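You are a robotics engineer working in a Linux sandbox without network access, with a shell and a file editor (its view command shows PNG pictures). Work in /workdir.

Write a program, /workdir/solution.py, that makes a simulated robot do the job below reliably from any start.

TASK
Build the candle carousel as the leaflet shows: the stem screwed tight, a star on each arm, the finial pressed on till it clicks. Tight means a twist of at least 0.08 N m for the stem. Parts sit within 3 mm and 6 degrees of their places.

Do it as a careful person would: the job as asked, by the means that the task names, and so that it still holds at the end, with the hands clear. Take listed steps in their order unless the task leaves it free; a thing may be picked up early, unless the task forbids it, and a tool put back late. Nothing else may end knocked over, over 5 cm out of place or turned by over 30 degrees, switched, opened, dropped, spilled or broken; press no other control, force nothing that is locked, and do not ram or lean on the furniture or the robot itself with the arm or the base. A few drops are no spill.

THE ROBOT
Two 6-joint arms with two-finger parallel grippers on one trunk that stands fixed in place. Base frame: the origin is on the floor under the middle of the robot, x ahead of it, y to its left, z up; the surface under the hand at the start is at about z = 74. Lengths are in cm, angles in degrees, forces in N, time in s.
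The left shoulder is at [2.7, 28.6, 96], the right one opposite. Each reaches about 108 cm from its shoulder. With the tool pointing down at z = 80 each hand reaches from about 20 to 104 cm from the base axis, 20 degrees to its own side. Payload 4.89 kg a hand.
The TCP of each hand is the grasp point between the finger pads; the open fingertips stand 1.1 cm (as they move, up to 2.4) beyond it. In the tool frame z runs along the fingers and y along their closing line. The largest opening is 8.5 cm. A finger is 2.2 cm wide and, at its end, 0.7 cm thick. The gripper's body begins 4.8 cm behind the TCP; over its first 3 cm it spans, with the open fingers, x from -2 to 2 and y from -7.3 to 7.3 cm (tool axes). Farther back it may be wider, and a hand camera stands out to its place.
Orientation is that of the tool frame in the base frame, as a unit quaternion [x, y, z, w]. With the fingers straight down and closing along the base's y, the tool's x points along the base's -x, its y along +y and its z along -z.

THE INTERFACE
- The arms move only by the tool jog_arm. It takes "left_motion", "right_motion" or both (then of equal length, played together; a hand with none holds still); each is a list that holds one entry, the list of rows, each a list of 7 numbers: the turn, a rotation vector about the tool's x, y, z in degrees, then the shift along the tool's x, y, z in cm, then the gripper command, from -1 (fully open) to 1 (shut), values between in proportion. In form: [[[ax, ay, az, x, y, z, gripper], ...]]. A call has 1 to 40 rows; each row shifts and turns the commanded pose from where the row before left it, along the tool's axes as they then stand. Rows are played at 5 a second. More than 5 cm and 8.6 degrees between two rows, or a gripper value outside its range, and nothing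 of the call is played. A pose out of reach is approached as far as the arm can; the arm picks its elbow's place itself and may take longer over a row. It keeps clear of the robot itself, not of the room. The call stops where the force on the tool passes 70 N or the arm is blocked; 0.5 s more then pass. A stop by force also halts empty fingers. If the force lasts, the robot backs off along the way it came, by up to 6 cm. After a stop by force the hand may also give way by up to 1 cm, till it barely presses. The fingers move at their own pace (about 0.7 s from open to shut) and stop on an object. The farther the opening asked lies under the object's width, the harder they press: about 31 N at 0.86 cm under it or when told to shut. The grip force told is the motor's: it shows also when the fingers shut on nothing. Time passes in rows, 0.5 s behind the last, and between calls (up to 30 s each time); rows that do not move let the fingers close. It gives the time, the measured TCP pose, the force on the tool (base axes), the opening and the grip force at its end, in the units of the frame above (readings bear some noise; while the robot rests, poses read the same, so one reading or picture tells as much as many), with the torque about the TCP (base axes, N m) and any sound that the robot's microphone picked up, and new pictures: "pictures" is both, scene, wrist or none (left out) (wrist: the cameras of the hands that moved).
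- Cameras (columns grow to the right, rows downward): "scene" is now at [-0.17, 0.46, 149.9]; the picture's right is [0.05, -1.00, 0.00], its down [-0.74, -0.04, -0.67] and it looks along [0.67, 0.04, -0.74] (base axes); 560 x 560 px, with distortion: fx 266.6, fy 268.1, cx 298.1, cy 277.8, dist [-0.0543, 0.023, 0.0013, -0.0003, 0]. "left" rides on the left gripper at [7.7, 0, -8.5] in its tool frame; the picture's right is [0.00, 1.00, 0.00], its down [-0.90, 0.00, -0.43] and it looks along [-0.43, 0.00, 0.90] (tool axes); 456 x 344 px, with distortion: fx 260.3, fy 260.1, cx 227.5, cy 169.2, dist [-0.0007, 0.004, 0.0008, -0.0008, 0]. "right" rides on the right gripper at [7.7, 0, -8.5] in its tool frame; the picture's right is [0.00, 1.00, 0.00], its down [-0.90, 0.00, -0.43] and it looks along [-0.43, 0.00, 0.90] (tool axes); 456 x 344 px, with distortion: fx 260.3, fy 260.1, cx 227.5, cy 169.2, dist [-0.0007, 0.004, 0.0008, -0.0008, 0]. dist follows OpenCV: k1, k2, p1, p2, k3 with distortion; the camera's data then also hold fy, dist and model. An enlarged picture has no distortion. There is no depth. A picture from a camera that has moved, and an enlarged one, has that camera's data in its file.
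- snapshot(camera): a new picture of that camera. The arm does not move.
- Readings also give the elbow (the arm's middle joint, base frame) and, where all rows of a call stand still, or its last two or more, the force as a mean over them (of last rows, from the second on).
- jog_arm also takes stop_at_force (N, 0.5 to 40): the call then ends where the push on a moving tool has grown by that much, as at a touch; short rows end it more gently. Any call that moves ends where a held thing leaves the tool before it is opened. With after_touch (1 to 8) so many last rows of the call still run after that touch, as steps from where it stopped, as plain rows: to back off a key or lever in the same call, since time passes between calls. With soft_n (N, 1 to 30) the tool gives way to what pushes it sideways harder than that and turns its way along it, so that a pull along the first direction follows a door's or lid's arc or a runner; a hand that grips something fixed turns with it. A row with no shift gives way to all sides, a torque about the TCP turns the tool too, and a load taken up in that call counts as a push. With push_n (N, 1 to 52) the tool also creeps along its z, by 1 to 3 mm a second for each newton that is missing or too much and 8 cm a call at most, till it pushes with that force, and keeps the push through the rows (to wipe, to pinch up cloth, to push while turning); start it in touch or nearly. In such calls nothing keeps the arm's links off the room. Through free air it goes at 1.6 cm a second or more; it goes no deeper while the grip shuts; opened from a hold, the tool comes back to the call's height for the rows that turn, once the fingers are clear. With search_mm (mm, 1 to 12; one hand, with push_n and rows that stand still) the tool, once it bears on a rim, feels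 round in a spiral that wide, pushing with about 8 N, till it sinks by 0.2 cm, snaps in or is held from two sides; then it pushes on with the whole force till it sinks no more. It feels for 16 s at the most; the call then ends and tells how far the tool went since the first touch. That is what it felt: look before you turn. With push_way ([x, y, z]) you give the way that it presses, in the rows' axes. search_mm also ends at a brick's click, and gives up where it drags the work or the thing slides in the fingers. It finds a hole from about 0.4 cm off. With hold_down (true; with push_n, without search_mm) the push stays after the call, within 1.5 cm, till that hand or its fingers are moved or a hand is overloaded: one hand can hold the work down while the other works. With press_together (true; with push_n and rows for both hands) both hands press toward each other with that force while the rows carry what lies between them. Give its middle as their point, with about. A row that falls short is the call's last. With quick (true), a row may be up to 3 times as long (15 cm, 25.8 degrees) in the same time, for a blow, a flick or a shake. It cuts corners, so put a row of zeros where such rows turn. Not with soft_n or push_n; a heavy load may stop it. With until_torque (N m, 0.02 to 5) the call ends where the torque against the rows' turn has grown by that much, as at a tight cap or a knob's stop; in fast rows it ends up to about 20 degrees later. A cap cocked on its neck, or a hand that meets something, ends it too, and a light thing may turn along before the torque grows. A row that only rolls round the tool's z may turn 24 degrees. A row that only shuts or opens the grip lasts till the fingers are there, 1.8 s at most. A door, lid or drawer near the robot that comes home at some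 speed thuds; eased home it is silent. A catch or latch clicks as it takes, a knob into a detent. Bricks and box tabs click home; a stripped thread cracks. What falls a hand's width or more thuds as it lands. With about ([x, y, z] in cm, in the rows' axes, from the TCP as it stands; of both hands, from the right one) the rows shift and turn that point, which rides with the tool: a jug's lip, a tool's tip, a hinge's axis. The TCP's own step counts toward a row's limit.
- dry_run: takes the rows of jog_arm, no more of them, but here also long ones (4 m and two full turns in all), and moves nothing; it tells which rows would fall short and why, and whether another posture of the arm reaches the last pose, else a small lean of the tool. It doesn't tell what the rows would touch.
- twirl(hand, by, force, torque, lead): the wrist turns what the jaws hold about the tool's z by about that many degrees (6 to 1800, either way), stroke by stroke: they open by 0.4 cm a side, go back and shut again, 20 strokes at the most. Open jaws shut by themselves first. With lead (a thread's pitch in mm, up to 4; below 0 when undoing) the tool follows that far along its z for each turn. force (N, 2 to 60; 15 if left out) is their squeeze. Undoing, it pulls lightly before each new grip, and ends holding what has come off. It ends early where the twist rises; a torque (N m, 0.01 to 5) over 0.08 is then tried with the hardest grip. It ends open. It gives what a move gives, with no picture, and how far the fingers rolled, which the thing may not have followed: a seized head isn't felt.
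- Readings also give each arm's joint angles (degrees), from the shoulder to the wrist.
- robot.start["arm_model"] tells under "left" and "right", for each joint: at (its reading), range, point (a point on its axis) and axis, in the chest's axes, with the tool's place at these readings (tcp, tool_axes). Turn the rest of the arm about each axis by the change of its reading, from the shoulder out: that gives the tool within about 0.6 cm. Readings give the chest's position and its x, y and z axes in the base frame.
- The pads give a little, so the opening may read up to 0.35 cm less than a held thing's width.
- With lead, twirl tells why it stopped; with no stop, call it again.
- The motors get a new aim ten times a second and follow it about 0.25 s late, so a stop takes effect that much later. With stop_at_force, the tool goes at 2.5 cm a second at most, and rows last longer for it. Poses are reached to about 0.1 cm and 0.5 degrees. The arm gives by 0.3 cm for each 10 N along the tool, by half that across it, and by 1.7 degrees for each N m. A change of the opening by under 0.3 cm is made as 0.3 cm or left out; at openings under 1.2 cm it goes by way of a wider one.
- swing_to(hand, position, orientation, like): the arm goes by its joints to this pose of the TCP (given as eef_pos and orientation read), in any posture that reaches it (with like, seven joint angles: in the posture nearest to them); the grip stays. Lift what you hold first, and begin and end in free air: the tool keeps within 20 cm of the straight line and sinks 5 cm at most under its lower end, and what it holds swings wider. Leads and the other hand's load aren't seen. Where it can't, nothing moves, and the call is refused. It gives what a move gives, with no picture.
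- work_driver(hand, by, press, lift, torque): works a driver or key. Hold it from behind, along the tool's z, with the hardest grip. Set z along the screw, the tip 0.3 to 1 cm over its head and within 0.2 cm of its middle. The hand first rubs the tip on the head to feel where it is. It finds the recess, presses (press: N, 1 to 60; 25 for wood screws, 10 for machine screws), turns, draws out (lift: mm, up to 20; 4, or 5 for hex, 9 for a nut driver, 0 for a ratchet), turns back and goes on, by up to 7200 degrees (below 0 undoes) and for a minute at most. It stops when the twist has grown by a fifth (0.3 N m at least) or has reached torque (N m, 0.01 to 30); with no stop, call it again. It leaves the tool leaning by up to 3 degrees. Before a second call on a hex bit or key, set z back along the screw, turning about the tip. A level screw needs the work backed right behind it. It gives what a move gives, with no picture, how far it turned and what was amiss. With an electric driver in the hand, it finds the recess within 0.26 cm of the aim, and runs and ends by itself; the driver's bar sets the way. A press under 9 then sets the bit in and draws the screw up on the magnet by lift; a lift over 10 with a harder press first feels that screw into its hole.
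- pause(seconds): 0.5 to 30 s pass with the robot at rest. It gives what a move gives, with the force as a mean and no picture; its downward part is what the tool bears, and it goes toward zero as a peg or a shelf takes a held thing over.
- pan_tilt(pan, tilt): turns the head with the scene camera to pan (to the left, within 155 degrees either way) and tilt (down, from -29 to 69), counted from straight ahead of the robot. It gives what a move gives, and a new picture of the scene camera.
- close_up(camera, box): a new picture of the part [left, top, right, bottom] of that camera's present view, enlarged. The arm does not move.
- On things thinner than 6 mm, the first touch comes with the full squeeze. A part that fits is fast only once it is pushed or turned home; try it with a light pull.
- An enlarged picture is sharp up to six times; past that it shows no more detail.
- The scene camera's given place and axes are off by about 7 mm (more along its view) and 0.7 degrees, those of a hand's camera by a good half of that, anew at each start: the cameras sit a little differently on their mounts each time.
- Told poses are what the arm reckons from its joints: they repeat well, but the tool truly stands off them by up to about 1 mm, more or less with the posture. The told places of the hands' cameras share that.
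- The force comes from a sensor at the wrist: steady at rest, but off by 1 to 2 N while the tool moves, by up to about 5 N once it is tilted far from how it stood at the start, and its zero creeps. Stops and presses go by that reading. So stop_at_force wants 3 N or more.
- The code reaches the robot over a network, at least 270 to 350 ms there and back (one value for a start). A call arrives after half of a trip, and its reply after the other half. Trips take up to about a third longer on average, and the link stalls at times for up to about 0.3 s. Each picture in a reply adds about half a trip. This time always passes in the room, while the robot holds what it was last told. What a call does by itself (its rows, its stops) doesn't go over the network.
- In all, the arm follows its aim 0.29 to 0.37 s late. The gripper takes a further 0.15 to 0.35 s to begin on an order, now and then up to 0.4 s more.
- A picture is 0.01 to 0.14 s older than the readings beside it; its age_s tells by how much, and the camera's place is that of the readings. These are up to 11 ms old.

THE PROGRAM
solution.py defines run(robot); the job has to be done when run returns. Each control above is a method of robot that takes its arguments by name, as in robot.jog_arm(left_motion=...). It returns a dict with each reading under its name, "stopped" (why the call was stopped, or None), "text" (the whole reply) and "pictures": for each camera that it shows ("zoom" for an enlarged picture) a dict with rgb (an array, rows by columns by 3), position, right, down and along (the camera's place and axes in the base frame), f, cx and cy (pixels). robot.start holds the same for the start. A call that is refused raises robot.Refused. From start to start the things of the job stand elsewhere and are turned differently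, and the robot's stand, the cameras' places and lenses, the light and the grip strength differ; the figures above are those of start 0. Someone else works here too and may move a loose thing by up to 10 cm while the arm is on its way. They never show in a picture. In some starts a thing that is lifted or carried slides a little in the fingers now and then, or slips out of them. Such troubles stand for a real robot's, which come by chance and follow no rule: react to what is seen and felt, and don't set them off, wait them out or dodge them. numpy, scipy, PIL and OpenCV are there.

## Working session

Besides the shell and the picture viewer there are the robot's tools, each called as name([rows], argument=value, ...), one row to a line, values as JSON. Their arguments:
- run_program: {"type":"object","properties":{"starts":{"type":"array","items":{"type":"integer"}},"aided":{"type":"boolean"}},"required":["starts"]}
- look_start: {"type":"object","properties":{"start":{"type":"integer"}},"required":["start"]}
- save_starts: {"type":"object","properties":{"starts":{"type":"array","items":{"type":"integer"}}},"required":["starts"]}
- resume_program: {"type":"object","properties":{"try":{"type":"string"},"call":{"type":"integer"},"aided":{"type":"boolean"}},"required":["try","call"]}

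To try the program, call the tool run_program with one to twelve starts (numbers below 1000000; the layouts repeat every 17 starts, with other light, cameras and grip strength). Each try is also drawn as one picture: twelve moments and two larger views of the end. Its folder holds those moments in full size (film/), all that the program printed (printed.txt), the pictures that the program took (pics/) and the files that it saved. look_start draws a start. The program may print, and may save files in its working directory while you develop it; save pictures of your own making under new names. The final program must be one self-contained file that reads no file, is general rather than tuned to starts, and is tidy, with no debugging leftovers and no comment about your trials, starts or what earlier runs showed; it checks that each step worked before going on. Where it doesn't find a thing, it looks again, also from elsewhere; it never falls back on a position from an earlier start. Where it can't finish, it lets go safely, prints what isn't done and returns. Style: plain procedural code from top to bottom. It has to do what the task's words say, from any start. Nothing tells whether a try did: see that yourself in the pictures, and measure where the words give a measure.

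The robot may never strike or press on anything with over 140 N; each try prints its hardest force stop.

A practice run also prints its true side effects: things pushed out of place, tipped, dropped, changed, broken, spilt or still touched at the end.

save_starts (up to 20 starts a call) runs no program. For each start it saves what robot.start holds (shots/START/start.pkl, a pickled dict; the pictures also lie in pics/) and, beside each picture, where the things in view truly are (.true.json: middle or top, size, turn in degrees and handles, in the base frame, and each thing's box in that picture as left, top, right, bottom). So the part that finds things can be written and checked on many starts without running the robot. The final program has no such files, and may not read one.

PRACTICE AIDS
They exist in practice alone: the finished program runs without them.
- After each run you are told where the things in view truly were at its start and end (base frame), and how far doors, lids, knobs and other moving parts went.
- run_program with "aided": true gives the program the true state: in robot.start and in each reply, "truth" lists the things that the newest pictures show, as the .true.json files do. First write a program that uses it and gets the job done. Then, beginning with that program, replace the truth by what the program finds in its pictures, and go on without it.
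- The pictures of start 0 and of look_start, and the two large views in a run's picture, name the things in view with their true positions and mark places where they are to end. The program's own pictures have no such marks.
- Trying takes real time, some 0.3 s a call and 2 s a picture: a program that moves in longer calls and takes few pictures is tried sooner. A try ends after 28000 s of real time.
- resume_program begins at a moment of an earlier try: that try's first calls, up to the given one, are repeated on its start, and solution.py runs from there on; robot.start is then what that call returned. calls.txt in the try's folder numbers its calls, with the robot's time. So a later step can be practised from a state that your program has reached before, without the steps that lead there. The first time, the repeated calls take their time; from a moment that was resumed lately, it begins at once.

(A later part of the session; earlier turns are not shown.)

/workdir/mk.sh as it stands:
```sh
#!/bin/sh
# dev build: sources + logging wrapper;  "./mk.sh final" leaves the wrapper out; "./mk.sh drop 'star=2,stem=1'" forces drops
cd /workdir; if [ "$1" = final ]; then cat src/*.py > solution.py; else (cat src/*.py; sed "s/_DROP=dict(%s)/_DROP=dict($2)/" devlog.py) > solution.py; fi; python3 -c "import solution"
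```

```bash
cd /workdir && cat src/65_stray.py src/70_handle.py
```

```text
# ---------------------------------------------------------------- finding parts that got away


def table_room(also_free=False):
    """For each cell how far the bare table reached all round it at the start of the step."""
    free = bare_table(STATE["views before"]) | also_free
    return CELL * cv2.distanceTransform(free.astype(np.uint8), cv2.DIST_L2, 5)


def changed_places(views):
    """The places where these views differ from those at the start of the step, the plainest first."""
    total, near = np.zeros(CHART.shape[:2], np.float32), np.ones((3, 3), np.uint8)
    cells = np.dstack([CHART, np.full(total.shape, TABLE + 0.8)])
    for before, now in zip(STATE["views before"], views):
        old, new = (np.log(sample(cv2.GaussianBlur(view["rgb"], (0, 0), 1.0), project(view, cells)) + 8)
                    for view in (before, now))
        old, new = (colour - 0.6 * colour.mean(axis=2, keepdims=True) for colour in (old, new))
        change = norm(np.maximum(0, np.maximum(new - cv2.dilate(old, near), cv2.erode(old, near) - new)), axis=2)
        unexplained = np.pad(np.ones(np.subtract(now["rgb"].shape[:2], 8), np.float32), 4)
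        for kind, pose in STATE["taken"] + [thing for thing in carousel() if thing[0] != "base"]:
            blank(unexplained, project(now, extent(kind, pose)))
        total = np.maximum(total, change * sample(unexplained, project(now, cells)))
    total, places = cv2.GaussianBlur(np.clip(total - 0.04, 0, 0.3), (0, 0), 2.5) * (cells[..., 0] < 103), []
    while len(places) < 5 and total.max() > 0.01:
        place = cells[np.unravel_index(np.argmax(total), total.shape)]
        total[norm(cells - place, axis=2) < 4.5] = 0
        places.append(place)
    return places


def resting_poses(kind, place):
    """The poses in which a part can rest on the table with its middle over a place."""
    shape, poses = PARTS[kind]["shape"], []
    for tip in PARTS[kind]["lies"]:
        for yaw in range(0, 360 if tip else PARTS[kind]["period"] or 1, 5):
            axes = turn([0, 0, yaw]) @ turn([0, tip, 0])
            lowest = (shape["points"] @ axes[2]).min()
            poses.append(frame([*(place - axes @ shape["middle"])[:2], TABLE - lowest], axes))
    return poses


def search_place(hand, kind, place):
    """Look at a place from two sides for a part that lies there anyhow; returns its pose or None."""
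    shape, reach = PARTS[kind]["shape"], 5.0 if kind in ("stem", "crown", "fan") else 3.0
    travel(hand, viewpoint(hand, place, 14 + 2 * reach), OPEN)
    poses = resting_poses(kind, place)
    view = {**look(hand, np.vstack([extent(kind, pose) for pose in poses]), reach),
            "screens": screens(hand, kind, poses[0])}
    ray = (place - view["camera"][:3, 3]) / norm(place - view["camera"][:3, 3])
    guesses = [shifted(pose, depth * ray) for pose in poses for depth in spread(reach, 1.0)]
    pose, score = match(shape, view, guesses, reach, [2, 2, 2, 6, 6, 5], tries=12)
    if score < SEEN or any(name == kind and norm((inv(other) @ pose)[:3, 3]) < 1.5 for name, other in carousel()):
        return None
    views = []
    for swing in (-35, 35):
        travel(hand, viewpoint(hand, middle_of(kind, pose), 12 + reach, swing, also=[(kind, pose)]), also=[(kind, pose)])
        views.append(look_at(hand, kind, pose, 1.2))
        pose, _ = match(shape, views[-1], [pose], 1.0, [1, 1, 1, 4, 4, 5])
    pose = refine([(shape, view) for view in views], pose, frame(middle_of(kind, pose)), [1, 1, 1, 4, 4, 5],
                  reaches=(12, 8, 5, 3.5, 2.5, 1.7, 1.2))
    return pose if min(support(shape, pose, view) for view in views) > SEEN else None


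def retrieve(hand, kind, goal):
    """Look for a part that has got away: on its seat, where it was taken, and wherever the table has changed."""
    last, places = STATE["left at"], changed_places(overview())
    for guess in [goal] + [pose for _, pose in STATE["taken"][-1:]]:
        if flat_distance(guess[:3, 3], last[:3, 3]) < 6:
            travel(hand, viewpoint(hand, middle_of(kind, guess), 17))
            pose = sight(hand, kind, guess, 1.0, spin=120, tilt=4, least=PLAINLY_SEEN)
            if pose is not None:
                return pose
    for place in places + [np.array([*last[:2, 3], TABLE + 0.8])]:
        pose = search_place(hand, kind, place)
        if pose is not None:
            return pose
    return None
# ---------------------------------------------------------------- taking and placing parts

SPARE = 1.5


def grip_pose(width, low, yaw, lean, beyond=None):
    """The tool's pose when it grips the z axis of a frame, with the pads' lowest corner at the height low.

    The pads are centred on that axis, or end at the distance beyond past it."""
    sine, cosine = abs(np.sin(np.radians(lean))), np.cos(np.radians(lean))
    ahead = 1.2 * sine * cosine if beyond is None else beyond - 0.6 + 0.6 * sine - 0.5 * cosine
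    tip = np.sign(lean) * ahead * heading(yaw) + (low + 0.6 - 0.6 * cosine + 0.7 * sine) * UP
    axes = tool_axes(yaw, lean)
    return frame(tip - fingertip(width) * axes[:, 2], axes)


def grasps(kind, pose, leans):
    """The grips on a part in its own frame, each with a cost. One that lies is taken from its top's side."""
    width, low = PARTS[kind]["width"], PARTS[kind]["low"]
    if not is_lying(pose):
        yaws = range(160, 201, 10) if kind == "star" else range(0, 360, 15)
        return [(rank / 4, grip_pose(width, low, yaw, lean)) for rank, lean in enumerate(leans) for yaw in yaws]
    downward = azimuth(-pose[2, :3])
    return [(abs(lean - 55) / 20 - beyond, grip_pose(width, low, downward + 90 - 90 * side, side * lean, beyond))
            for lean in range(25, 81, 5) for side in (1, -1) for beyond in (0.8, 0.65, 0.5, 0.35)]


def surroundings(kind, pose):
    """The obstacles round a part, and last the level that it rests on."""
    drums = obstacles(middle_of(kind, pose))
    if is_lying(pose):
        drums[-1, 3] = max(TABLE, extent(kind, pose)[:, 2].min() - 0.05)
    return drums


def strain(hand, grip, width, rise, drums):
    """How awkward a tool pose is; infinite if the hand has no room there, or no reach to rise from it."""
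    if not (in_reach(hand, grip) and in_reach(hand, shifted(grip, rise * UP))):
        return np.inf
    room = clearance(grip, hand_body(width + SPARE), drums[:-1])
    if room < 0.05 or clearance(grip, hand_body(width), drums[-1:]) < 0.1:
        return np.inf
    return abs(attitude(hand, grip)[3]) / 90 + 2 * max(0, 1.5 - room)


def part_strain(hand, kind, grip, drums):
    return strain(hand, grip, PARTS[kind]["width"], max(headroom(kind), PARTS[kind]["entry"]) + 3.5, drums)


def turn_off(kind, pose, goal):
    """By how much a part is turned away from how it should face."""
    return wrap(yaw_of(pose) - yaw_of(goal), PARTS[kind].get("pitch", 360)) if PARTS[kind]["period"] else 0.0


def seatings(kind, goal):
    """The poses in which a part can be put on at its goal. If need be, a star goes on facing sideways."""
    return [spun(goal, yaw) for yaw in (spread(105, 15) if kind == "star" else range(0, 360, PARTS[kind]["pitch"]))]


def easiest(hand, kind, places, grasp):
    """The least strain of a grip at any of these turns of one place, and that turn's index."""
    drums, offs = obstacles(places[0][:3, 3]), [abs(turn_off(kind, place, places[0])) for place in places]
    return min((part_strain(hand, kind, place @ grasp, drums) + (5 + off / 90 if off > 1 else 0), index)
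               for index, (place, off) in enumerate(zip(places, offs)))


def choose_grasp(hand, kind, pose, places=(), leans=(15, 20, 10, 25, 5, 30, 0, 35)):
    """The grip that suits a part both where it is and at one of the places where it is to go, or None."""
    drums, best = surroundings(kind, pose), (np.inf, None)
    options = [(cost + part_strain(hand, kind, pose @ grasp, drums), grasp) for cost, grasp in grasps(kind, pose, leans)]
    for cost, grasp in sorted(options, key=first):
        if cost < best[0]:
            best = min(best, (cost + (easiest(hand, kind, places, grasp)[0] if places else 0), grasp), key=first)
    return best[1]


def find(hand, kind):
    """Go over a loose part and measure it."""
    for guess in sightings(hand, kind):
        grasp = choose_grasp(hand, kind, guess)
        if grasp is not None:
            travel(hand, shifted(guess @ grasp, (headroom(kind) + 3.5) * UP), PARTS[kind]["width"] + SPARE)
            pose = sight(hand, kind, guess, 1.4, spin=60 if kind == "fan" else 16)
            forget(guess)
            if pose is not None:
                return pose
    raise Setback(f"the {kind} was not found")


def take_hold(hand, kind, pose, grasp, width=None):
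    """Bring the fingers round a part, see that it is still there, and close them on it."""
    width, STATE["left at"] = width or PARTS[kind]["width"], pose
    if grasp is None:
        raise Setback(f"no grip on the {kind} is in reach")
    travel(hand, shifted(pose @ grasp, headroom(kind) * UP), width + SPARE, also=[(kind, pose)])
    seen = sight(hand, kind, pose, 0.6, spin=4) if move(hand, pose @ grasp, 0.5, stop_at_force=5) else None
    if seen is not None:
        if is_lying(pose):
            seen[2, 3] = max(seen[2, 3], pose[2, 3] - 0.05)
        home_in(hand, seen @ grasp, (0, 0, fingertip(width)), 0.08)
        held = inv(tool(hand)) @ seen
        set_fingers(hand, 0)
        if abs(opening(hand) - width) < 0.3:
            STATE["held"][hand], STATE["gripped"][hand] = (kind, held), opening(hand)
            return
        set_fingers(hand, width + SPARE)
    lift(hand, headroom(kind) + 2)
    raise Setback(f"the {kind} was not where the fingers came down")


def any_grip(hand, kind, pose):
    """The easiest grip from above on a lying part, across or along it, and the width that it spans."""
    levels, drums = PARTS[kind]["shape"]["points"][:, 2], surroundings(kind, pose)
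    spans = [(level, 0, PARTS[kind]["width"]) for level in (np.arange(3, 9.5) if kind == "stem" else [0.8])]
    spans += [((levels.min() + levels.max()) / 2, 90, np.ptp(levels))] if np.ptp(levels) < 6.5 else []
    options = [(np.inf, None, None)]
    for level, yaw, width in spans:
        spot_on_floor = upright([*carry(pose, level * UP)[:2], drums[-1, 3]], azimuth(pose[:3, 2]) + yaw)
        for flip, lean, aside in product((0, 180), spread(45, 15), spread(0.7, 0.7)):
            grip = spot_on_floor @ frame((aside, 0, 0)) @ grip_pose(width, 0.2, flip, lean)
            cost = strain(hand, grip, width, 5, drums) + abs(lean) / 45 + abs(aside) + yaw / 45
            options.append((cost, inv(pose) @ grip, width))
    return min(options, key=first)[1:]


def lay_out(hand, kind, pose, goal):
    """Move a part that lies awkwardly to a free place, turned so that it can be taken; returns that place."""
    grasp, width = any_grip(hand, kind, pose)
    middle, drums = middle_of(kind, pose), obstacles()
    balls, drop = np.pad(PARTS[kind]["shape"]["points"], ((0, 0), (0, 1))), TABLE - extent(kind, pose)[:, 2].min()
    places = CHART[::5, ::5][table_room()[::5, ::5] > 5]
    for place, yaw in product(sorted(places, key=lambda xy: flat_distance(xy, (70, 22 * SIDE[hand])))[:60], spread(180, 45)):
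        there = moved(pose, frame(middle), [*(place - middle[:2]), drop, 0, 0, yaw])
        if (grasp is None or clearance(there, balls, drums[:-1]) > 3 and in_reach(hand, there @ grasp)
                and choose_grasp(hand, kind, there, seatings(kind, goal)) is not None):
            take_hold(hand, kind, pose, grasp, width)
            travel(hand, shifted(there @ grasp, 1.6 * UP))
            let_go(hand, set_down=True)
            return middle_of(kind, there)
    raise Setback(f"there is no room to lay out the {kind}")


def pick_up(hand, kind, pose, goal):
    """Take a part with a grip that suits its goal, and draw it off what it rests on."""
    if is_lying(pose) and choose_grasp(hand, kind, pose, seatings(kind, goal)) is None:
        pose = search_place(hand, kind, lay_out(hand, kind, pose, goal))
        if pose is None:
            raise Setback(f"the {kind} did not stay where it was laid")
    take_hold(hand, kind, pose, choose_grasp(hand, kind, pose, seatings(kind, goal)))
    STATE["taken"].append((kind, pose))
    height = extent(kind, pose)[:, 2].min() - TABLE
    lift(hand, 1.7 if height < 0.6 else 2.6 if height < 6 else PARTS[kind]["entry"] + 1, 0.6)
    if kind == "star" and not is_lying(pose):
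        move(hand, shifted(tool(hand), 3 * pose[:3, 0]), 1.5)


def is_seated(kind, pose, goal):
    """Whether a part is at its goal, leaving its turn about the upright aside."""
    rocking = 0.3 if kind == "star" else 0.0
    return (flat_distance(pose[:3, 3], goal[:3, 3]) < 0.25 + rocking / 3 and tilt_of(pose) < 5.5
            and -0.3 - rocking < pose[2, 3] - goal[2, 3] < 0.25 + rocking / 2)


def leave_facing(hand, goal):
    """Turn the held part on its pin, as far as the wrist can, till it faces as its goal does, and let go."""
    kind, held = STATE["held"][hand]
    pose, poses = tool(hand) @ held, []
    off = turn_off(kind, pose, goal)
    for angle in np.linspace(0, off, 3 + int(abs(off) / 3))[1:] if abs(off) > 1.5 else ():
        turned = moved(tool(hand), frame(pose[:3, 3]), [0, 0, 0, 0, 0, -angle])
        if abs(attitude(hand, turned)[3]) > 170:
            break
        poses.append(turned)
    follow(hand, poses)
    let_go(hand)


def measure_seat(hand, over):
    """From about over a seat, measure what the held part is to go onto; tells whether that is still there."""
    kind, poses = STATE["held"][hand][0], [over]
    if kind == "star":
        poses = [shifted(over @ frame((0, side, 0)), 1.5 * UP) for side in (-4.5, 4.5, -3, 3)]
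    poses = [pose for pose in poses if in_reach(hand, pose) and not is_steep(pose)]
    if poses:
        travel(hand, min(poses[:2], key=lambda pose: norm(pose[:3, 3] - tool(hand)[:3, 3])))
    else:
        travel(hand, viewpoint(hand, carry(STATE["base"], (11.6 if kind == "star" else 3) * UP), 20))
    return measure_crown(hand) if kind == "star" else measure_base(hand)


def put_on(hand, seat):
    """Put the held part on its seat and let go. If it catches, try a little to each side."""
    kind = STATE["held"][hand][0]
    entry, beyond = PARTS[kind]["entry"], 0.7 if kind == "star" else 0.4
    for nudge in ((0, 0), (0.13, 0), (-0.13, 0), (0, 0.13), (0, -0.13), (0.28, 0), (-0.28, 0)):
        grasp = inv(STATE["held"][hand][1])
        cost, index = easiest(hand, kind, seatings(kind, seat()), grasp)
        if cost == np.inf:
            raise Setback(f"the seat of the {kind} is out of reach")
        if not measure_seat(hand, shifted(seatings(kind, seat())[index], (entry + 3.5) * UP) @ grasp):
            find_base(hand)
            continue
        goal = seatings(kind, seat())[index]
        if is_steep(goal @ grasp):
            travel(hand, shifted(goal, (entry + 5) * UP) @ grasp)
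        measure_load(hand)
        held = STATE["held"][hand][1]
        start = shifted(goal @ inv(held), [0, 0, entry + 0.4])
        start = shifted(start, turn([0, 0, azimuth(start[:3, 1]) + 90]) @ [*nudge, 0])
        if kind == "star" or is_steep(start):
            move(hand, shifted(start, 3.5 * UP), 1.5)
        if move(hand, start, 0.5, stop_at_force=5):
            home_in(hand, start, held[:3, 3], 0.03)
            touched = lower(hand, [(0.8, 0.13), (entry - 0.7, 0.35), (min(entry - 0.4, 0.3) + beyond, 0.1)])
            if is_seated(kind, measure_load(hand), goal) and touched:
                leave_facing(hand, goal)
                return
        lift(hand, entry + 2, 1.0)
    raise Setback(f"the {kind} would not go on")


def true_up(hand, kind, seat):
    """See that a part sits on its seat and turn it there if it faces wrong; returns its pose."""
    facing = STATE["left at"] if kind == "star" else seat()
    for attempt in range(6):
        if is_steep(tool(hand)):
            travel(hand, viewpoint(hand, middle_of(kind, seat()), 17))
        if kind == "star":
            measure_crown(hand)
        goal = seat()
        pose = sight(hand, kind, upright(goal[:3, 3], yaw_of(facing)), 0.6, spin=24 if kind == "star" else 60, tilt=4)
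        if pose is None or not is_seated(kind, pose, goal):
            raise Setback(f"the {kind} does not sit in its place")
        off = turn_off(kind, pose, goal)
        if abs(off) < 3 or attempt > 2 and abs(off) < 5:
            return pose
        places = [spun(pose, -share * off) for share in (1, 0.7, 0.4, 0.1)]
        take_hold(hand, kind, pose, choose_grasp(hand, kind, pose, places))
        measure_load(hand)
        leave_facing(hand, goal)
        facing = STATE["left at"]
    raise Setback(f"the {kind} would not stay turned as it should")
```

```bash
cd /workdir && cat src/80_job.py; cat show.py
```

```text
# ---------------------------------------------------------------- the steps of the leaflet

WORK_SPOT = np.array([71.0, -2.0])


def with_retries(step, *arguments):
    """Do a step; after a setback do it again."""
    for attempt in range(6):
        try:
            return step(*arguments)
        except Setback as trouble:
            print(f"Setback: {trouble}.")
            if attempt == 5:
                raise


def free_spot():
    """The place nearest to the work spot to which the base can be slid in a straight line."""
    start = STATE["base"][:2, 3]
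    room = table_room(also_free=norm(CHART - start, axis=2) < 9.0)
    places = CHART[room > 8.3]
    for place in places[np.argsort(norm(places - WORK_SPOT, axis=1))]:
        cells = np.round((np.linspace(start, place, 30) - CHART[0, 0]) / CELL).astype(int)
        if room[cells[:, 0], cells[:, 1]].min() > 8.0:
            return place
    return start


def bring_base():
    """Slide the base, by its stud, to where both hands can work on it from above."""
    hand = "right"
    begin_step()
    find_base(hand)
    start = STATE["base"]
    goal = upright([*free_spot(), start[2, 3]], yaw_of(start))
    if flat_distance(start[:3, 3], goal[:3, 3]) < 3:
        return
    take_hold(hand, "base", start, choose_grasp(hand, "base", start, [goal], leans=(20, 15, 25, 30, 35)))
    raised = shifted(tool(hand), 0.55 * UP)
    over = shifted(raised, goal[:3, 3] - start[:3, 3])
    follow(hand, way(hand, tool(hand), raised, 0.2) + way(hand, raised, over, 1.2)
           + way(hand, over, shifted(over, -0.55 * UP), 0.2))
    let_go(hand)
    STATE["base"] = upright([*STATE["left at"][:2, 3], start[2, 3]], yaw_of(start))
    pose = sight(hand, "base", STATE["base"], 1.0, spin=60, tilt=0.1)
    if pose is None or flat_distance(pose[:3, 3], goal[:3, 3]) > 3:
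        raise Setback("the base did not come along")
    STATE["base"] = pose


def install(kind, seat):
    """Fetch a part, put it on and see that it sits; seat() tells where that is by the latest measure."""
    hand = PARTS[kind]["hand"]
    if not STATE["held"][hand]:
        pose = None if STATE["left at"] is None else retrieve(hand, kind, seat())
        pose = find(hand, kind) if pose is None else pose
        STATE["left at"] = pose
        if not is_seated(kind, pose, seat()):
            pick_up(hand, kind, pose, seat())
    if STATE["held"][hand]:
        put_on(hand, seat)
    pose = true_up(hand, kind, seat)
    STATE["built"].append((kind, inv(STATE["base"]) @ (pose if PARTS[kind]["period"] else seat())))
    STATE["left at"] = None


def pin_seat(number):
    """The seat of a star, under the tip of a pin of the crown as that stands now."""
    pin = seat_of("crown") @ PINS[number]
    return STATE["base"] @ upright([*carry(pin, 1.2 * UP)[:2], 11.92], yaw_of(pin))


def crown_seat():
    return STATE["base"] @ upright(11.6 * UP, 60)


def screw_stem():
    hand = "left"
    if not measure_base(hand):
        find_base(hand)
    stem = STATE["base"] @ seat_of("stem")
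    take_hold(hand, "stem", stem, choose_grasp(hand, "stem", stem, leans=[0]))
    for _ in range(4):
        reason = call("twirl", hand=hand, by=1440, force=15, torque=0.15, lead=1.0)["stopped"]
        if reason:
            break
    let_go(hand)
    if not reason or "torque asked for" not in reason:
        raise Setback("the stem did not tighten")
    note_seat("stem", frame(1.6 * UP))
    measure_base(hand)
    true_up(hand, "stem", lambda: STATE["base"] @ seat_of("stem"))
    STATE["tight"] = True


def true_crown():
    """Turn the crown back if it has spun while the stars were hung."""
    hand = "right"
    travel(hand, viewpoint(hand, crown_seat()[:3, 3], 17))
    measure_base(hand)
    note_seat("crown", inv(STATE["base"]) @ true_up(hand, "crown", crown_seat))


def press_finial():
    """Press the finial home with the shut fingertips."""
    hand = "right"
    for force in (22, 28, 34):
        if not measure_base(hand):
            find_base(hand)
        tip = carry(STATE["base"] @ seat_of("finial"), 2.6 * UP)
        axes = tool_axes(bearing_to(hand, tip), 0)
        over = frame(tip + axes @ (0, 0.35, -fingertip(0) - 0.6), axes)
        travel(hand, shifted(over, 2 * UP), 0)
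        home_in(hand, over, (0, 0, fingertip(0)), 0.08)
        lower(hand, [(0.5, 0.15), (0.5 + 0.04 * force, 0.08)], force)
        clicked = "snap" in STATE["reading"]["text"]
        lift(hand, 4)
        if clicked:
            return
    raise Setback("the finial did not click")


def get_ready():
    for hand in HANDS:
        for lookout in lookouts(hand):
            travel(hand, lookout, OPEN)
            if calibrate(hand):
                break
        park(hand)


def place_base():
    with_retries(bring_base)


def place_tea_lights():
    begin_step()
    for cup in CUPS:
        with_retries(install, "tea light", lambda: STATE["base"] @ cup)
    if flat_distance(STATE["base"][:3, 3], WORK_SPOT) > 4:
        place_base()


def place_stem():
    begin_step()
    with_retries(install, "stem", lambda: STATE["base"] @ frame(1.9 * UP))
    with_retries(screw_stem)


def place_crown():
    begin_step()
    with_retries(install, "crown", crown_seat)


def hang_stars():
    begin_step()
    for number in range(3):
        with_retries(install, "star", lambda: pin_seat(number))
    with_retries(true_crown)


def place_fan():
    begin_step()
    with_retries(install, "fan", lambda: STATE["base"] @ upright(13.4 * UP, yaw_of(seat_of("crown"))))


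def place_finial():
    begin_step()
    with_retries(install, "finial", lambda: STATE["base"] @ frame(16.0 * UP))
    with_retries(press_finial)


def clear_hands():
    """Put back what the hands hold and take them out of the way."""
    for hand in HANDS:
        try:
            if STATE["held"][hand] and STATE["taken"]:
                travel(hand, shifted(STATE["taken"][-1][1], 3 * UP) @ inv(STATE["held"][hand][1]))
            if STATE["held"][hand]:
                let_go(hand, set_down=True)
            park(hand)
        except Setback as trouble:
            print(f"The {hand} hand stays where it is: {trouble}.")


def run(robot):
    STATE.clear()
    STATE.update({"robot": robot, "reading": robot.start, "asked": dict.fromkeys(HANDS, OPEN), "mount": {},
                  "held": dict.fromkeys(HANDS), "gripped": {}, "taken": [], "loose": [], "peg board": [],
                  "base": None, "built": [], "tight": False})
    steps = [("getting ready", get_ready), ("the base", place_base), ("the tea lights", place_tea_lights),
             ("the stem", place_stem), ("the crown", place_crown), ("the stars", hang_stars),
             ("the fan", place_fan), ("the finial", place_finial)]
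    try:
        while steps:
            steps[0][1]()
            steps.pop(0)
        print("The carousel is built.")
    except Setback:
        print("Not done:", ", ".join(name for name, _ in steps))
    clear_hands()
"""dev: python3 show.py RUN call call ... -> v/show.png : the pictures of these fits with the fitted outline"""
from ld import *
def views(run):
    rec=pickle.load(open(f'/workdir/runs/{run}/rec.pkl','rb')); out={}
    for f in rec['fits']:
        c=rec['calls'][f['call']-1]; pics=c[2]['pictures']; p=pics.get('zoom') or list(pics.values())[0]
        out[f['call']]=(p,f)
    return rec,out
def getview(p,f):
    v=make_view(p,f['camera']); v['boxes']=f['boxes']; v['screens']=f['screens']; return v
if __name__=='__main__':
    rec,V=views(sys.argv[1]); ims=[]
    for a in sys.argv[2:]:
        raw=a.endswith('r'); k=int(a.rstrip('r'))
        if k in V:
            p,f=V[k]; v=getview(p,f)
            im=draw(v,[] if raw else [(PARTS[f['kind']]['shape'],f['pose'])],spacing=5)
            cv2.putText(im,f"{k} {f['kind']} {f['score']:.2f}",(4,16),0,0.55,(0,255,255),1)
        else:
            pics=rec['calls'][k-1][2]['pictures']; p=pics.get('zoom') or list(pics.values())[0]
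            im=cv2.convertScaleAbs(p['rgb'][::-1,::-1,::-1],alpha=1.3); cv2.putText(im,f"{k}",(4,16),0,0.55,(0,255,255),1)
        ims.append(im)
    montage(ims,min(3,len(ims)),'/workdir/v/show.png',344)
```

```bash
cd /workdir && ./mk.sh drop "star=2,stem=1,finial=1,crown=1,fan=1,**{'tea light':1}" && ls runs | tail -5
```

```text
015_start8
015_start9
016_start11
016_start6
016_start9
```

run_program(starts=[0,2,3,5], aided=true)

```text
start 0: the program ran to its end; ended at 1321 s after 629 calls; force stops 0; side effects: none; picture: runs/017_start0/film.png
truly, at the start (base frame, cm): carousel base middle [92.1, -2.8, 75.3], turned -89.0 degrees; red tea light middle [74.1, -16.7, 74.7], turned 152.0 degrees; red tea light middle [79.8, -24.3, 74.7], turned -152.0 degrees; red tea light middle [72.0, -29.3, 74.7], turned 176.0 degrees; three-armed crown middle [80.8, 22.2, 76.1], turned -93.0 degrees; star charm middle [92.9, -17.5, 78.9], turned -175.0 degrees; star charm middle [93.5, -24.5, 78.9], turned -175.0 degrees; star charm middle [94.0, -31.5, 78.9], turned -175.0 degrees; fan wheel middle [83.1, 34.1, 76.4], turned -93.0 degrees; stem middle [81.9, 12.2, 82.7], turned 177.0 degrees; finial middle [78.0, -40.1, 75.3], turned 167.0 degrees; peg board middle [82.5, 23.1, 75.4], turned -93.0 degrees
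truly, at the end (base frame, cm): carousel base middle [71.1, -2.1, 75.3], turned -90.0 degrees; red tea light middle [69.0, -5.9, 75.6], turned 164.0 degrees; red tea light middle [68.9, 1.8, 75.6], turned 178.0 degrees; red tea light middle [75.5, -2.1, 75.6], turned 131.0 degrees; three-armed crown middle [72.0, -0.7, 86.5], turned 149.0 degrees; star charm middle [64.7, -2.0, 84.4], turned 177.0 degrees; star charm middle [88.2, -17.0, 75.3], turned -21.0 degrees; star charm middle [74.6, 3.5, 84.5], turned 59.0 degrees; fan wheel middle [83.1, 34.1, 76.4], turned -93.0 degrees; stem middle [71.1, -2.1, 83.2], turned 138.0 degrees; finial middle [78.0, -40.1, 75.3], turned 167.0 degrees; peg board middle [82.5, 23.1, 75.4], turned -93.0 degrees; star stand middle [93.6, -24.5, 77.6], turned -86.0 degrees
t=68.6 Setback: the tea light slipped out of the fingers.
t=116.0 Setback: the tea light was not where the fingers came down.
t=180.8 Setback: the tea light was not where the fingers came down.
t=218.6 Setback: the tea light was not where the fingers came down.
t=380.9 Setback: the stem slipped out of the fingers.
t=600.6 Setback: the crown slipped out of the fingers.
t=704.1 Setback: the star slipped out of the fingers.
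t=786.7 Setback: the star slipped out of the fingers.
t=1038.3 Setback: the star was not found.
t=1091.6 Setback: the star was not found.
t=1145.4 Setback: the star was not found.
t=1201.7 Setback: the star was not found.
t=1259.6 Setback: the star was not found.
t=1314.5 Setback: the star was not found.
t=1314.5 Not done: the stars, the fan, the finial
real 1833s

start 2: the program ran to its end; ended at 780 s after 407 calls; force stops 0; side effects: none; picture: runs/017_start2/film.png
truly, at the start (base frame, cm): carousel base middle [87.7, -7.7, 75.3], turned -76.0 degrees; red tea light middle [73.9, -14.0, 74.7], turned -162.0 degrees; red tea light middle [76.3, -24.8, 74.7], turned 169.0 degrees; red tea light middle [83.9, -35.4, 74.7], turned 169.0 degrees; three-armed crown middle [92.4, 24.7, 76.1], turned -102.0 degrees; star charm middle [94.1, -24.4, 78.9], turned -169.0 degrees; star charm middle [95.4, -31.3, 78.9], turned -169.0 degrees; star charm middle [96.7, -38.2, 78.9], turned -169.0 degrees; fan wheel middle [96.3, 36.2, 76.4], turned -102.0 degrees; stem middle [91.9, 14.6, 82.7], turned 168.0 degrees; finial middle [76.0, -42.6, 75.3], turned 159.0 degrees; star stand middle [95.6, -31.3, 77.6], turned -79.0 degrees
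truly, at the end (base frame, cm): carousel base middle [71.6, -1.2, 75.3], turned -69.0 degrees; red tea light middle [75.7, 0.4, 75.6], turned -58.0 degrees; red tea light middle [71.0, -5.5, 75.6], turned -140.0 degrees; red tea light middle [68.1, 1.7, 75.6], turned 146.0 degrees; three-armed crown middle [92.4, 24.7, 76.1], turned -102.0 degrees; star charm middle [94.1, -24.4, 78.9], turned -169.0 degrees; star charm middle [95.4, -31.3, 78.9], turned -169.0 degrees; star charm middle [96.7, -38.2, 78.9], turned -169.0 degrees; fan wheel middle [96.3, 36.2, 76.4], turned -102.0 degrees; stem middle [69.1, 21.5, 74.8], turned 111.0 degrees; finial middle [76.0, -42.6, 75.3], turned 159.0 degrees; peg board middle [94.1, 25.4, 75.4], turned -102.0 degrees; star stand middle [95.6, -31.3, 77.6], turned -79.0 degrees
t=65.8 Setback: the tea light slipped out of the fingers.
t=235.6 Setback: the stem slipped out of the fingers.
t=354.7 Setback: the stem was not found.
t=461.7 Setback: the stem was not found.
t=579.1 Setback: the stem was not found.
t=690.5 Setback: the stem was not found.
t=775.1 Setback: the stem did not stay where it was laid.
t=775.1 Not done: the stem, the crown, the stars, the fan, the finial
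real 995s

start 3: the program ran to its end; ended at 621 s after 231 calls; force stops 0; side effects: none; picture: runs/017_start3/film.png
truly, at the start (base frame, cm): carousel base middle [85.6, -3.9, 75.3], turned -65.0 degrees; red tea light middle [75.8, -19.1, 74.7], turned 153.0 degrees; red tea light middle [76.1, -26.0, 74.7], turned 164.0 degrees; red tea light middle [75.8, -37.3, 74.7], turned -145.0 degrees; three-armed crown middle [89.3, 24.1, 76.1], turned -64.0 degrees; star charm middle [94.9, -27.5, 78.9], turned 167.0 degrees; star charm middle [93.4, -34.3, 78.9], turned 167.0 degrees; star charm middle [91.8, -41.1, 78.9], turned 167.0 degrees; fan wheel middle [85.6, 35.6, 76.4], turned -64.0 degrees; stem middle [95.1, 15.8, 82.7], turned -154.0 degrees; finial middle [71.4, -31.2, 75.3], turned -178.0 degrees
truly, at the end (base frame, cm): carousel base middle [71.3, -2.0, 75.3], turned -72.0 degrees; red tea light middle [75.4, -0.7, 75.6], turned 154.0 degrees; red tea light middle [68.0, 1.0, 75.6], turned 138.0 degrees; red tea light middle [70.3, -6.3, 75.6], turned -97.0 degrees; three-armed crown middle [69.7, -2.4, 86.5], turned -73.0 degrees; star charm middle [94.9, -27.5, 78.9], turned 167.0 degrees; star charm middle [93.4, -34.3, 78.9], turned 167.0 degrees; star charm middle [93.0, -30.2, 75.5], turned 167.0 degrees; fan wheel middle [85.6, 35.6, 76.4], turned -64.0 degrees; stem middle [71.3, -2.0, 83.2], turned -160.0 degrees; finial middle [71.4, -31.2, 75.3], turned -178.0 degrees; peg board middle [90.3, 25.7, 75.4], turned -64.0 degrees; star stand middle [93.5, -34.3, 77.6], turned -103.0 degrees
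t=68.0 Setback: the tea light slipped out of the fingers.
t=496.9 Setback: the star slipped out of the fingers.
t=517.8 Setback: no grip on the star is in reach.
t=543.4 Setback: no grip on the star is in reach.
t=567.1 Setback: no grip on the star is in reach.
t=591.2 Setback: no grip on the star is in reach.
t=615.7 Setback: no grip on the star is in reach.
t=615.7 Not done: the stars, the fan, the finial
real 789s

start 5: the program ran to its end; ended at 695 s after 284 calls; force stops 0; side effects: none; picture: runs/017_start5/film.png
truly, at the start (base frame, cm): carousel base middle [88.8, -4.9, 75.3], turned -83.0 degrees; red tea light middle [72.6, -10.2, 74.7], turned 165.0 degrees; red tea light middle [73.0, -23.8, 74.7], turned 178.0 degrees; red tea light middle [81.1, -31.6, 74.7], turned -180.0 degrees; three-armed crown middle [75.7, 20.8, 76.1], turned -96.0 degrees; star charm middle [91.3, -23.2, 78.9], turned -178.0 degrees; star charm middle [91.5, -30.2, 78.9], turned -178.0 degrees; star charm middle [91.8, -37.2, 78.9], turned -178.0 degrees; fan wheel middle [78.5, 32.5, 76.4], turned -96.0 degrees; stem middle [76.2, 10.7, 82.7], turned 174.0 degrees; finial middle [78.6, -44.1, 75.3], turned 157.0 degrees; peg board middle [77.4, 21.6, 75.4], turned -96.0 degrees; star stand middle [91.7, -30.2, 77.6], turned -88.0 degrees
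truly, at the end (base frame, cm): carousel base middle [72.1, 0.2, 75.3], turned -84.0 degrees; red tea light middle [69.5, 3.7, 75.6], turned 66.0 degrees; red tea light middle [76.4, 0.6, 75.6], turned -162.0 degrees; red tea light middle [70.2, -3.9, 75.6], turned -144.0 degrees; three-armed crown middle [70.5, 0.0, 86.5], turned -84.0 degrees; star charm middle [91.3, -23.2, 78.9], turned -178.0 degrees; star charm middle [91.5, -30.2, 78.9], turned -178.0 degrees; star charm middle [89.6, -35.5, 75.2], turned -178.0 degrees; fan wheel middle [78.5, 32.5, 76.4], turned -96.0 degrees; stem middle [72.1, 0.2, 83.2], turned 153.0 degrees; finial middle [78.6, -44.1, 75.3], turned 157.0 degrees; peg board middle [77.4, 21.6, 75.4], turned -96.0 degrees; star stand middle [91.7, -30.2, 77.6], turned -88.0 degrees
t=65.1 Setback: the tea light slipped out of the fingers.
t=221.0 Setback: the stem slipped out of the fingers.
t=457.2 Setback: the crown slipped out of the fingers.
t=545.1 Setback: the star slipped out of the fingers.
t=570.1 Setback: no grip on the star is in reach.
t=599.4 Setback: no grip on the star is in reach.
t=628.9 Setback: no grip on the star is in reach.
t=658.0 Setback: no grip on the star is in reach.
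t=687.6 Setback: no grip on the star is in reach.
t=687.6 Not done: the stars, the fan, the finial
real 877s
```

```bash
cd /workdir && grep -n "FORCED\|PRINT" runs/017_start0/log.txt | cut -c1-160; awk '/FORCED DROP tea/{f=1} f{print; n++} n>75{exit}' runs/017_start0/log.txt | cut -c1-190
```

```text
22:[37|65.0] FORCED DROP tea light 13 (74.22 -9.23 80.29) yaw -169.1 tilt 164.9
24:[39|68.6] PRINT Setback: the tea light slipped out of the fingers.
41:[62|116.0] PRINT Setback: the tea light was not where the fingers came down.
64:[93|180.8] PRINT Setback: the tea light was not where the fingers came down.
77:[112|218.6] PRINT Setback: the tea light was not where the fingers came down.
138:[189|375.2] FORCED DROP stem 3 (77.21 6.30 88.79) yaw 158.8 tilt 164.8
141:[192|380.9] PRINT Setback: the stem slipped out of the fingers.
183:[247|597.2] FORCED DROP crown 3 (79.41 16.45 81.02) yaw 163.1 tilt 164.9
185:[249|600.6] PRINT Setback: the crown slipped out of the fingers.
214:[295|700.5] FORCED DROP star 5 (89.41 -28.83 85.65) yaw -176.5 tilt 167.0
216:[297|704.1] PRINT Setback: the star slipped out of the fingers.
241:[329|783.3] FORCED DROP star 9 (87.80 -20.60 85.71) yaw 175.3 tilt 169.0
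243:[331|786.7] PRINT Setback: the star slipped out of the fingers.
335:[447|1038.3] PRINT Setback: the star was not found.
364:[483|1091.6] PRINT Setback: the star was not found.
393:[519|1145.4] PRINT Setback: the star was not found.
422:[555|1201.7] PRINT Setback: the star was not found.
451:[591|1259.6] PRINT Setback: the star was not found.
480:[627|1314.5] PRINT Setback: the star was not found.
481:[627|1314.5] PRINT Not done: the stars, the fan, the finial
[37|65.0] FORCED DROP tea light 13 (74.22 -9.23 80.29) yaw -169.1 tilt 164.9
[38|66.8] set_fingers 4.8 -> 4.8 F(-0.2 0.1 0.3)
[39|68.6] PRINT Setback: the tea light slipped out of the fingers.
[43|72.8] changed_places (74.4 -12.4) (73.2 -26.8) (102.8 26.0) (78.0 -15.2) (77.6 -9.2)
[45|76.6]    search_place tea light 0.61 (74.97 -12.18 76.05) yaw -131.3 tilt 83.3 d (0.57 0.22 2.05) (93.7 38.9 -105.2) 1.6s
[47|81.3]    search_place tea light 0.24 (74.76 -13.02 75.34) yaw -134.1 tilt 80.9 d (-0.21 -0.84 -0.70) (4.4 -2.4 -0.2) 0.3s
[49|85.7]    search_place tea light 0.18 (74.72 -12.74 75.20) yaw -133.4 tilt 79.9 d (-0.04 0.29 -0.15) (-3.0 -0.9 0.2) 0.3s
[49|85.7] search_place None
[51|89.2]    search_place tea light 0.24 (76.06 -24.88 76.84) yaw -84.7 tilt 87.9 d (2.86 1.92 2.84) (63.3 70.4 -65.7) 1.3s
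[51|89.2] search_place None
[53|95.1]    search_place tea light 0.09 (104.23 22.76 76.05) yaw -60.8 tilt 92.2 d (1.43 -3.24 2.05) (-90.8 55.4 87.3) 1.1s
[53|95.1] search_place None
[55|100.1]    search_place tea light 0.55 (74.23 -16.62 74.08) yaw 0.0 tilt 0.4 d (-3.77 -1.42 0.08) (-0.1 -0.3 0.0) 1.6s
[57|104.8]    search_place tea light 0.67 (74.15 -16.63 74.11) yaw 0.0 tilt 0.1 d (-0.08 -0.01 0.03) (0.2 0.4 -0.0) 0.5s
[59|109.3]    search_place tea light 0.71 (74.15 -16.60 74.11) yaw 0.0 tilt 0.1 d (0.00 0.03 -0.00) (0.0 -0.0 0.0) 0.4s
[59|109.3] search_place (74.13 -16.61 74.14) yaw 0.0 tilt 0.3
[59|109.3] is_seated tea light False d (-1.41 -14.59 -0.79) tilt 0.3 dyaw -0.1
[59|109.3] choose_grasp tea light att (9 -15 1 5) lean 15
[61|114.4]     jog_arm r (73.89 -16.68 78.60) F (0.0 0.0 0.4) gap 5.32 stopped in row 3 (right hand): the force on the tool changed by as much as was asked; the  
[62|116.0] PRINT Setback: the tea light was not where the fingers came down.
[66|120.1] changed_places (74.8 -12.4) (78.0 -9.2) (102.8 25.2) (102.8 10.8) (94.4 10.4)
[68|124.0]    search_place tea light 0.61 (75.26 -12.27 75.92) yaw -132.0 tilt 79.4 d (0.46 0.13 1.92) (91.2 35.1 -109.2) 1.6s
[70|128.7]    search_place tea light 0.32 (75.34 -13.20 75.10) yaw -138.2 tilt 78.5 d (0.07 -0.92 -0.82) (14.3 -1.4 -1.0) 0.5s
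[72|133.2]    search_place tea light 0.17 (74.97 -13.16 75.05) yaw -139.8 tilt 76.3 d (-0.37 0.04 -0.05) (-1.0 -2.1 0.1) 0.3s
[72|133.2] search_place None
[74|136.7]    search_place tea light 0.39 (75.32 -13.20 73.77) yaw 0.1 tilt 6.9 d (-2.68 -4.00 -0.23) (-0.8 -6.9 0.0) 1.2s
[76|140.9]    search_place tea light 0.29 (75.65 -13.74 73.89) yaw 0.2 tilt 9.1 d (0.33 -0.54 0.12) (2.0 -2.1 0.2) 0.4s
[78|145.4]    search_place tea light 0.21 (75.01 -13.12 73.59) yaw 0.5 tilt 11.1 d (-0.64 0.62 -0.30) (4.1 -0.8 0.3) 0.2s
[78|145.4] search_place None
[80|151.1]    search_place tea light 0.10 (102.24 25.86 75.10) yaw 115.0 tilt 93.5 d (-0.56 0.66 1.10) (52.3 82.4 -49.3) 1.0s
[80|151.1] search_place None
[82|154.9]    search_place tea light 0.27 (104.50 8.58 77.98) yaw -170.5 tilt 98.7 d (1.70 -2.22 3.98) (-7.4 98.5 6.1) 1.6s
[82|154.9] search_place None
[84|160.1]    search_place tea light 0.09 (89.61 12.62 74.29) yaw 85.4 tilt 91.3 d (-4.79 2.22 0.29) (72.2 68.9 -70.5) 1.4s
[84|160.1] search_place None
[86|165.0]    search_place tea light 0.69 (74.49 -16.84 74.07) yaw -0.0 tilt 0.2 d (0.35 -0.23 0.07) (0.2 0.1 -0.0) 1.5s
[88|169.6]    search_place tea light 0.67 (74.45 -16.91 74.10) yaw -0.0 tilt 0.1 d (-0.03 -0.07 0.03) (-0.2 -0.0 0.0) 0.5s
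[90|174.1]    search_place tea light 0.73 (74.44 -16.85 74.10) yaw 0.0 tilt 0.1 d (-0.01 0.06 -0.00) (0.1 0.0 0.0) 0.5s
[90|174.1] search_place (74.41 -16.89 74.15) yaw 0.1 tilt 0.4
[90|174.1] is_seated tea light False d (-1.13 -14.86 -0.77) tilt 0.4 dyaw -0.1
[90|174.1] choose_grasp tea light att (9 -14 2 6) lean 15
[92|179.2]     jog_arm r (74.15 -16.99 78.57) F (0.6 0.5 0.5) gap 5.32 stopped in row 3 (right hand): the force on the tool changed by as much as was asked; the  
[93|180.8] PRINT Setback: the tea light was not where the fingers came down.
[97|185.0] changed_places (75.2 -12.8) (76.4 -18.0) (72.0 -16.0) (73.2 -26.8)
[99|188.8]    search_place tea light 0.60 (75.61 -12.39 75.87) yaw -136.1 tilt 80.2 d (0.41 0.41 1.87) (93.2 34.4 -110.4) 1.9s
[101|193.8]    search_place tea light 0.25 (75.14 -13.12 75.48) yaw -138.1 tilt 76.7 d (-0.47 -0.73 -0.39) (2.8 -3.5 -0.2) 0.3s
[103|198.2]    search_place tea light 0.19 (75.38 -12.84 74.97) yaw -137.4 tilt 73.6 d (0.24 0.28 -0.51) (-3.4 -3.1 0.3) 0.2s
[103|198.2] search_place None
[105|201.6]    search_place tea light 0.70 (74.77 -17.16 74.11) yaw 0.0 tilt 0.1 d (-1.63 0.84 0.11) (0.1 0.1 0.0) 1.4s
[107|206.1]    search_place tea light 0.69 (74.78 -17.17 74.07) yaw 0.0 tilt 0.1 d (0.01 -0.01 -0.04) (-0.1 -0.0 0.0) 0.3s
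[109|210.6]    search_place tea light 0.74 (74.76 -17.15 74.08) yaw 0.0 tilt 0.1 d (-0.02 0.02 0.02) (0.0 0.1 0.0) 0.5s
[109|210.6] search_place (74.76 -17.16 74.10) yaw 0.0 tilt 0.3
[109|210.6] is_seated tea light False d (-0.78 -15.13 -0.83) tilt 0.3 dyaw -0.1
[109|210.6] choose_grasp tea light att (9 -15 2 6) lean 15
[111|217.0]     jog_arm r (74.42 -17.24 77.72) F (-0.1 0.5 1.5) gap 5.32 stopped in row 5 (right hand): the force on the tool changed by as much as was asked; the  
[112|218.6] PRINT Setback: the tea light was not where the fingers came down.
[116|222.8] changed_places (75.6 -12.8) (76.4 -18.4) (72.4 -16.0) (79.6 -15.2) (71.2 -11.6)
[118|226.6]    search_place tea light 0.75 (75.01 -13.44 74.06) yaw -0.0 tilt 0.1 d (-0.59 -0.64 0.06) (-0.1 0.1 0.0) 1.9s
[120|231.6]    search_place tea light 0.82 (75.03 -13.48 74.10) yaw 0.0 tilt 0.1 d (0.02 -0.03 0.03) (0.2 -0.1 0.0) 0.5s
[122|236.2]    search_place tea light 0.75 (75.01 -13.46 74.09) yaw 0.0 tilt 0.0 d (-0.02 0.02 -0.01) (-0.1 -0.0 0.0) 0.5s
[122|236.2] search_place (75.00 -13.47 74.12) yaw 0.0 tilt 0.2
[122|236.2] is_seated tea light False d (-0.54 -11.45 -0.81) tilt 0.2 dyaw -0.1
[122|236.2] choose_grasp tea light att (7 -6 14 67) lean 15
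[125|242.7]    sight tea light 0.70 (74.99 -13.44 74.10) yaw 0.0 tilt 0.1 d (-0.02 0.04 -0.02) (-0.0 -0.1 -0.0) 0.3s
[125|242.7] home_in miss (-0.049 0.027 0.026)
[126|245.7] set_fingers 0.0 -> 3.76 F(-0.2 0.5 0.6)
[130|261.6]    sight base 0.66 (71.13 -2.05 74.02) yaw 0.1 tilt 0.0 d (-0.00 -0.01 -0.01) (-0.0 0.0 0.0) 0.7s
[131|261.6]    measure_load tea light 0.73 (75.50 -2.05 78.93) yaw -59.9 tilt 0.4 d (0.02 -0.05 -0.00) (-0.2 -0.3 0.0) 0.6s
[132|266.4] home_in miss (-0.022 -0.005 -0.008)
[133|269.5]     jog_arm r (75.24 -2.12 78.04) F (0.2 0.9 0.8) gap 3.76 stopped in row 11 (right hand): the force on the tool changed by as much as was asked; the 
[134|269.5]    measure_load tea light 0.77 (75.56 -2.03 75.11) yaw -59.9 tilt 0.4 d (0.01 0.00 -0.01) (0.1 -0.0 -0.0) 0.5s
[134|269.5] is_seated tea light True d (0.03 0.01 0.19) tilt 0.4 dyaw -0.1
[135|272.0] set_fingers 4.8 -> 4.75 F(0.2 0.5 0.2)
[137|273.8]    sight tea light 0.84 (75.55 -2.02 75.01) yaw 0.1 tilt 0.1 d (0.02 0.02 0.09) (0.1 -0.0 -0.0) 0.4s
[137|273.8] is_seated tea light True d (0.02 0.02 0.09) tilt 0.1 dyaw -0.0
[137|273.8] choose_grasp tea light att (4 -15 -1 -4) lean 15
```

```bash
cd /workdir && python3 show.py 017_start0 45 47 49 68 70 72
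```

```text
(no output)
```

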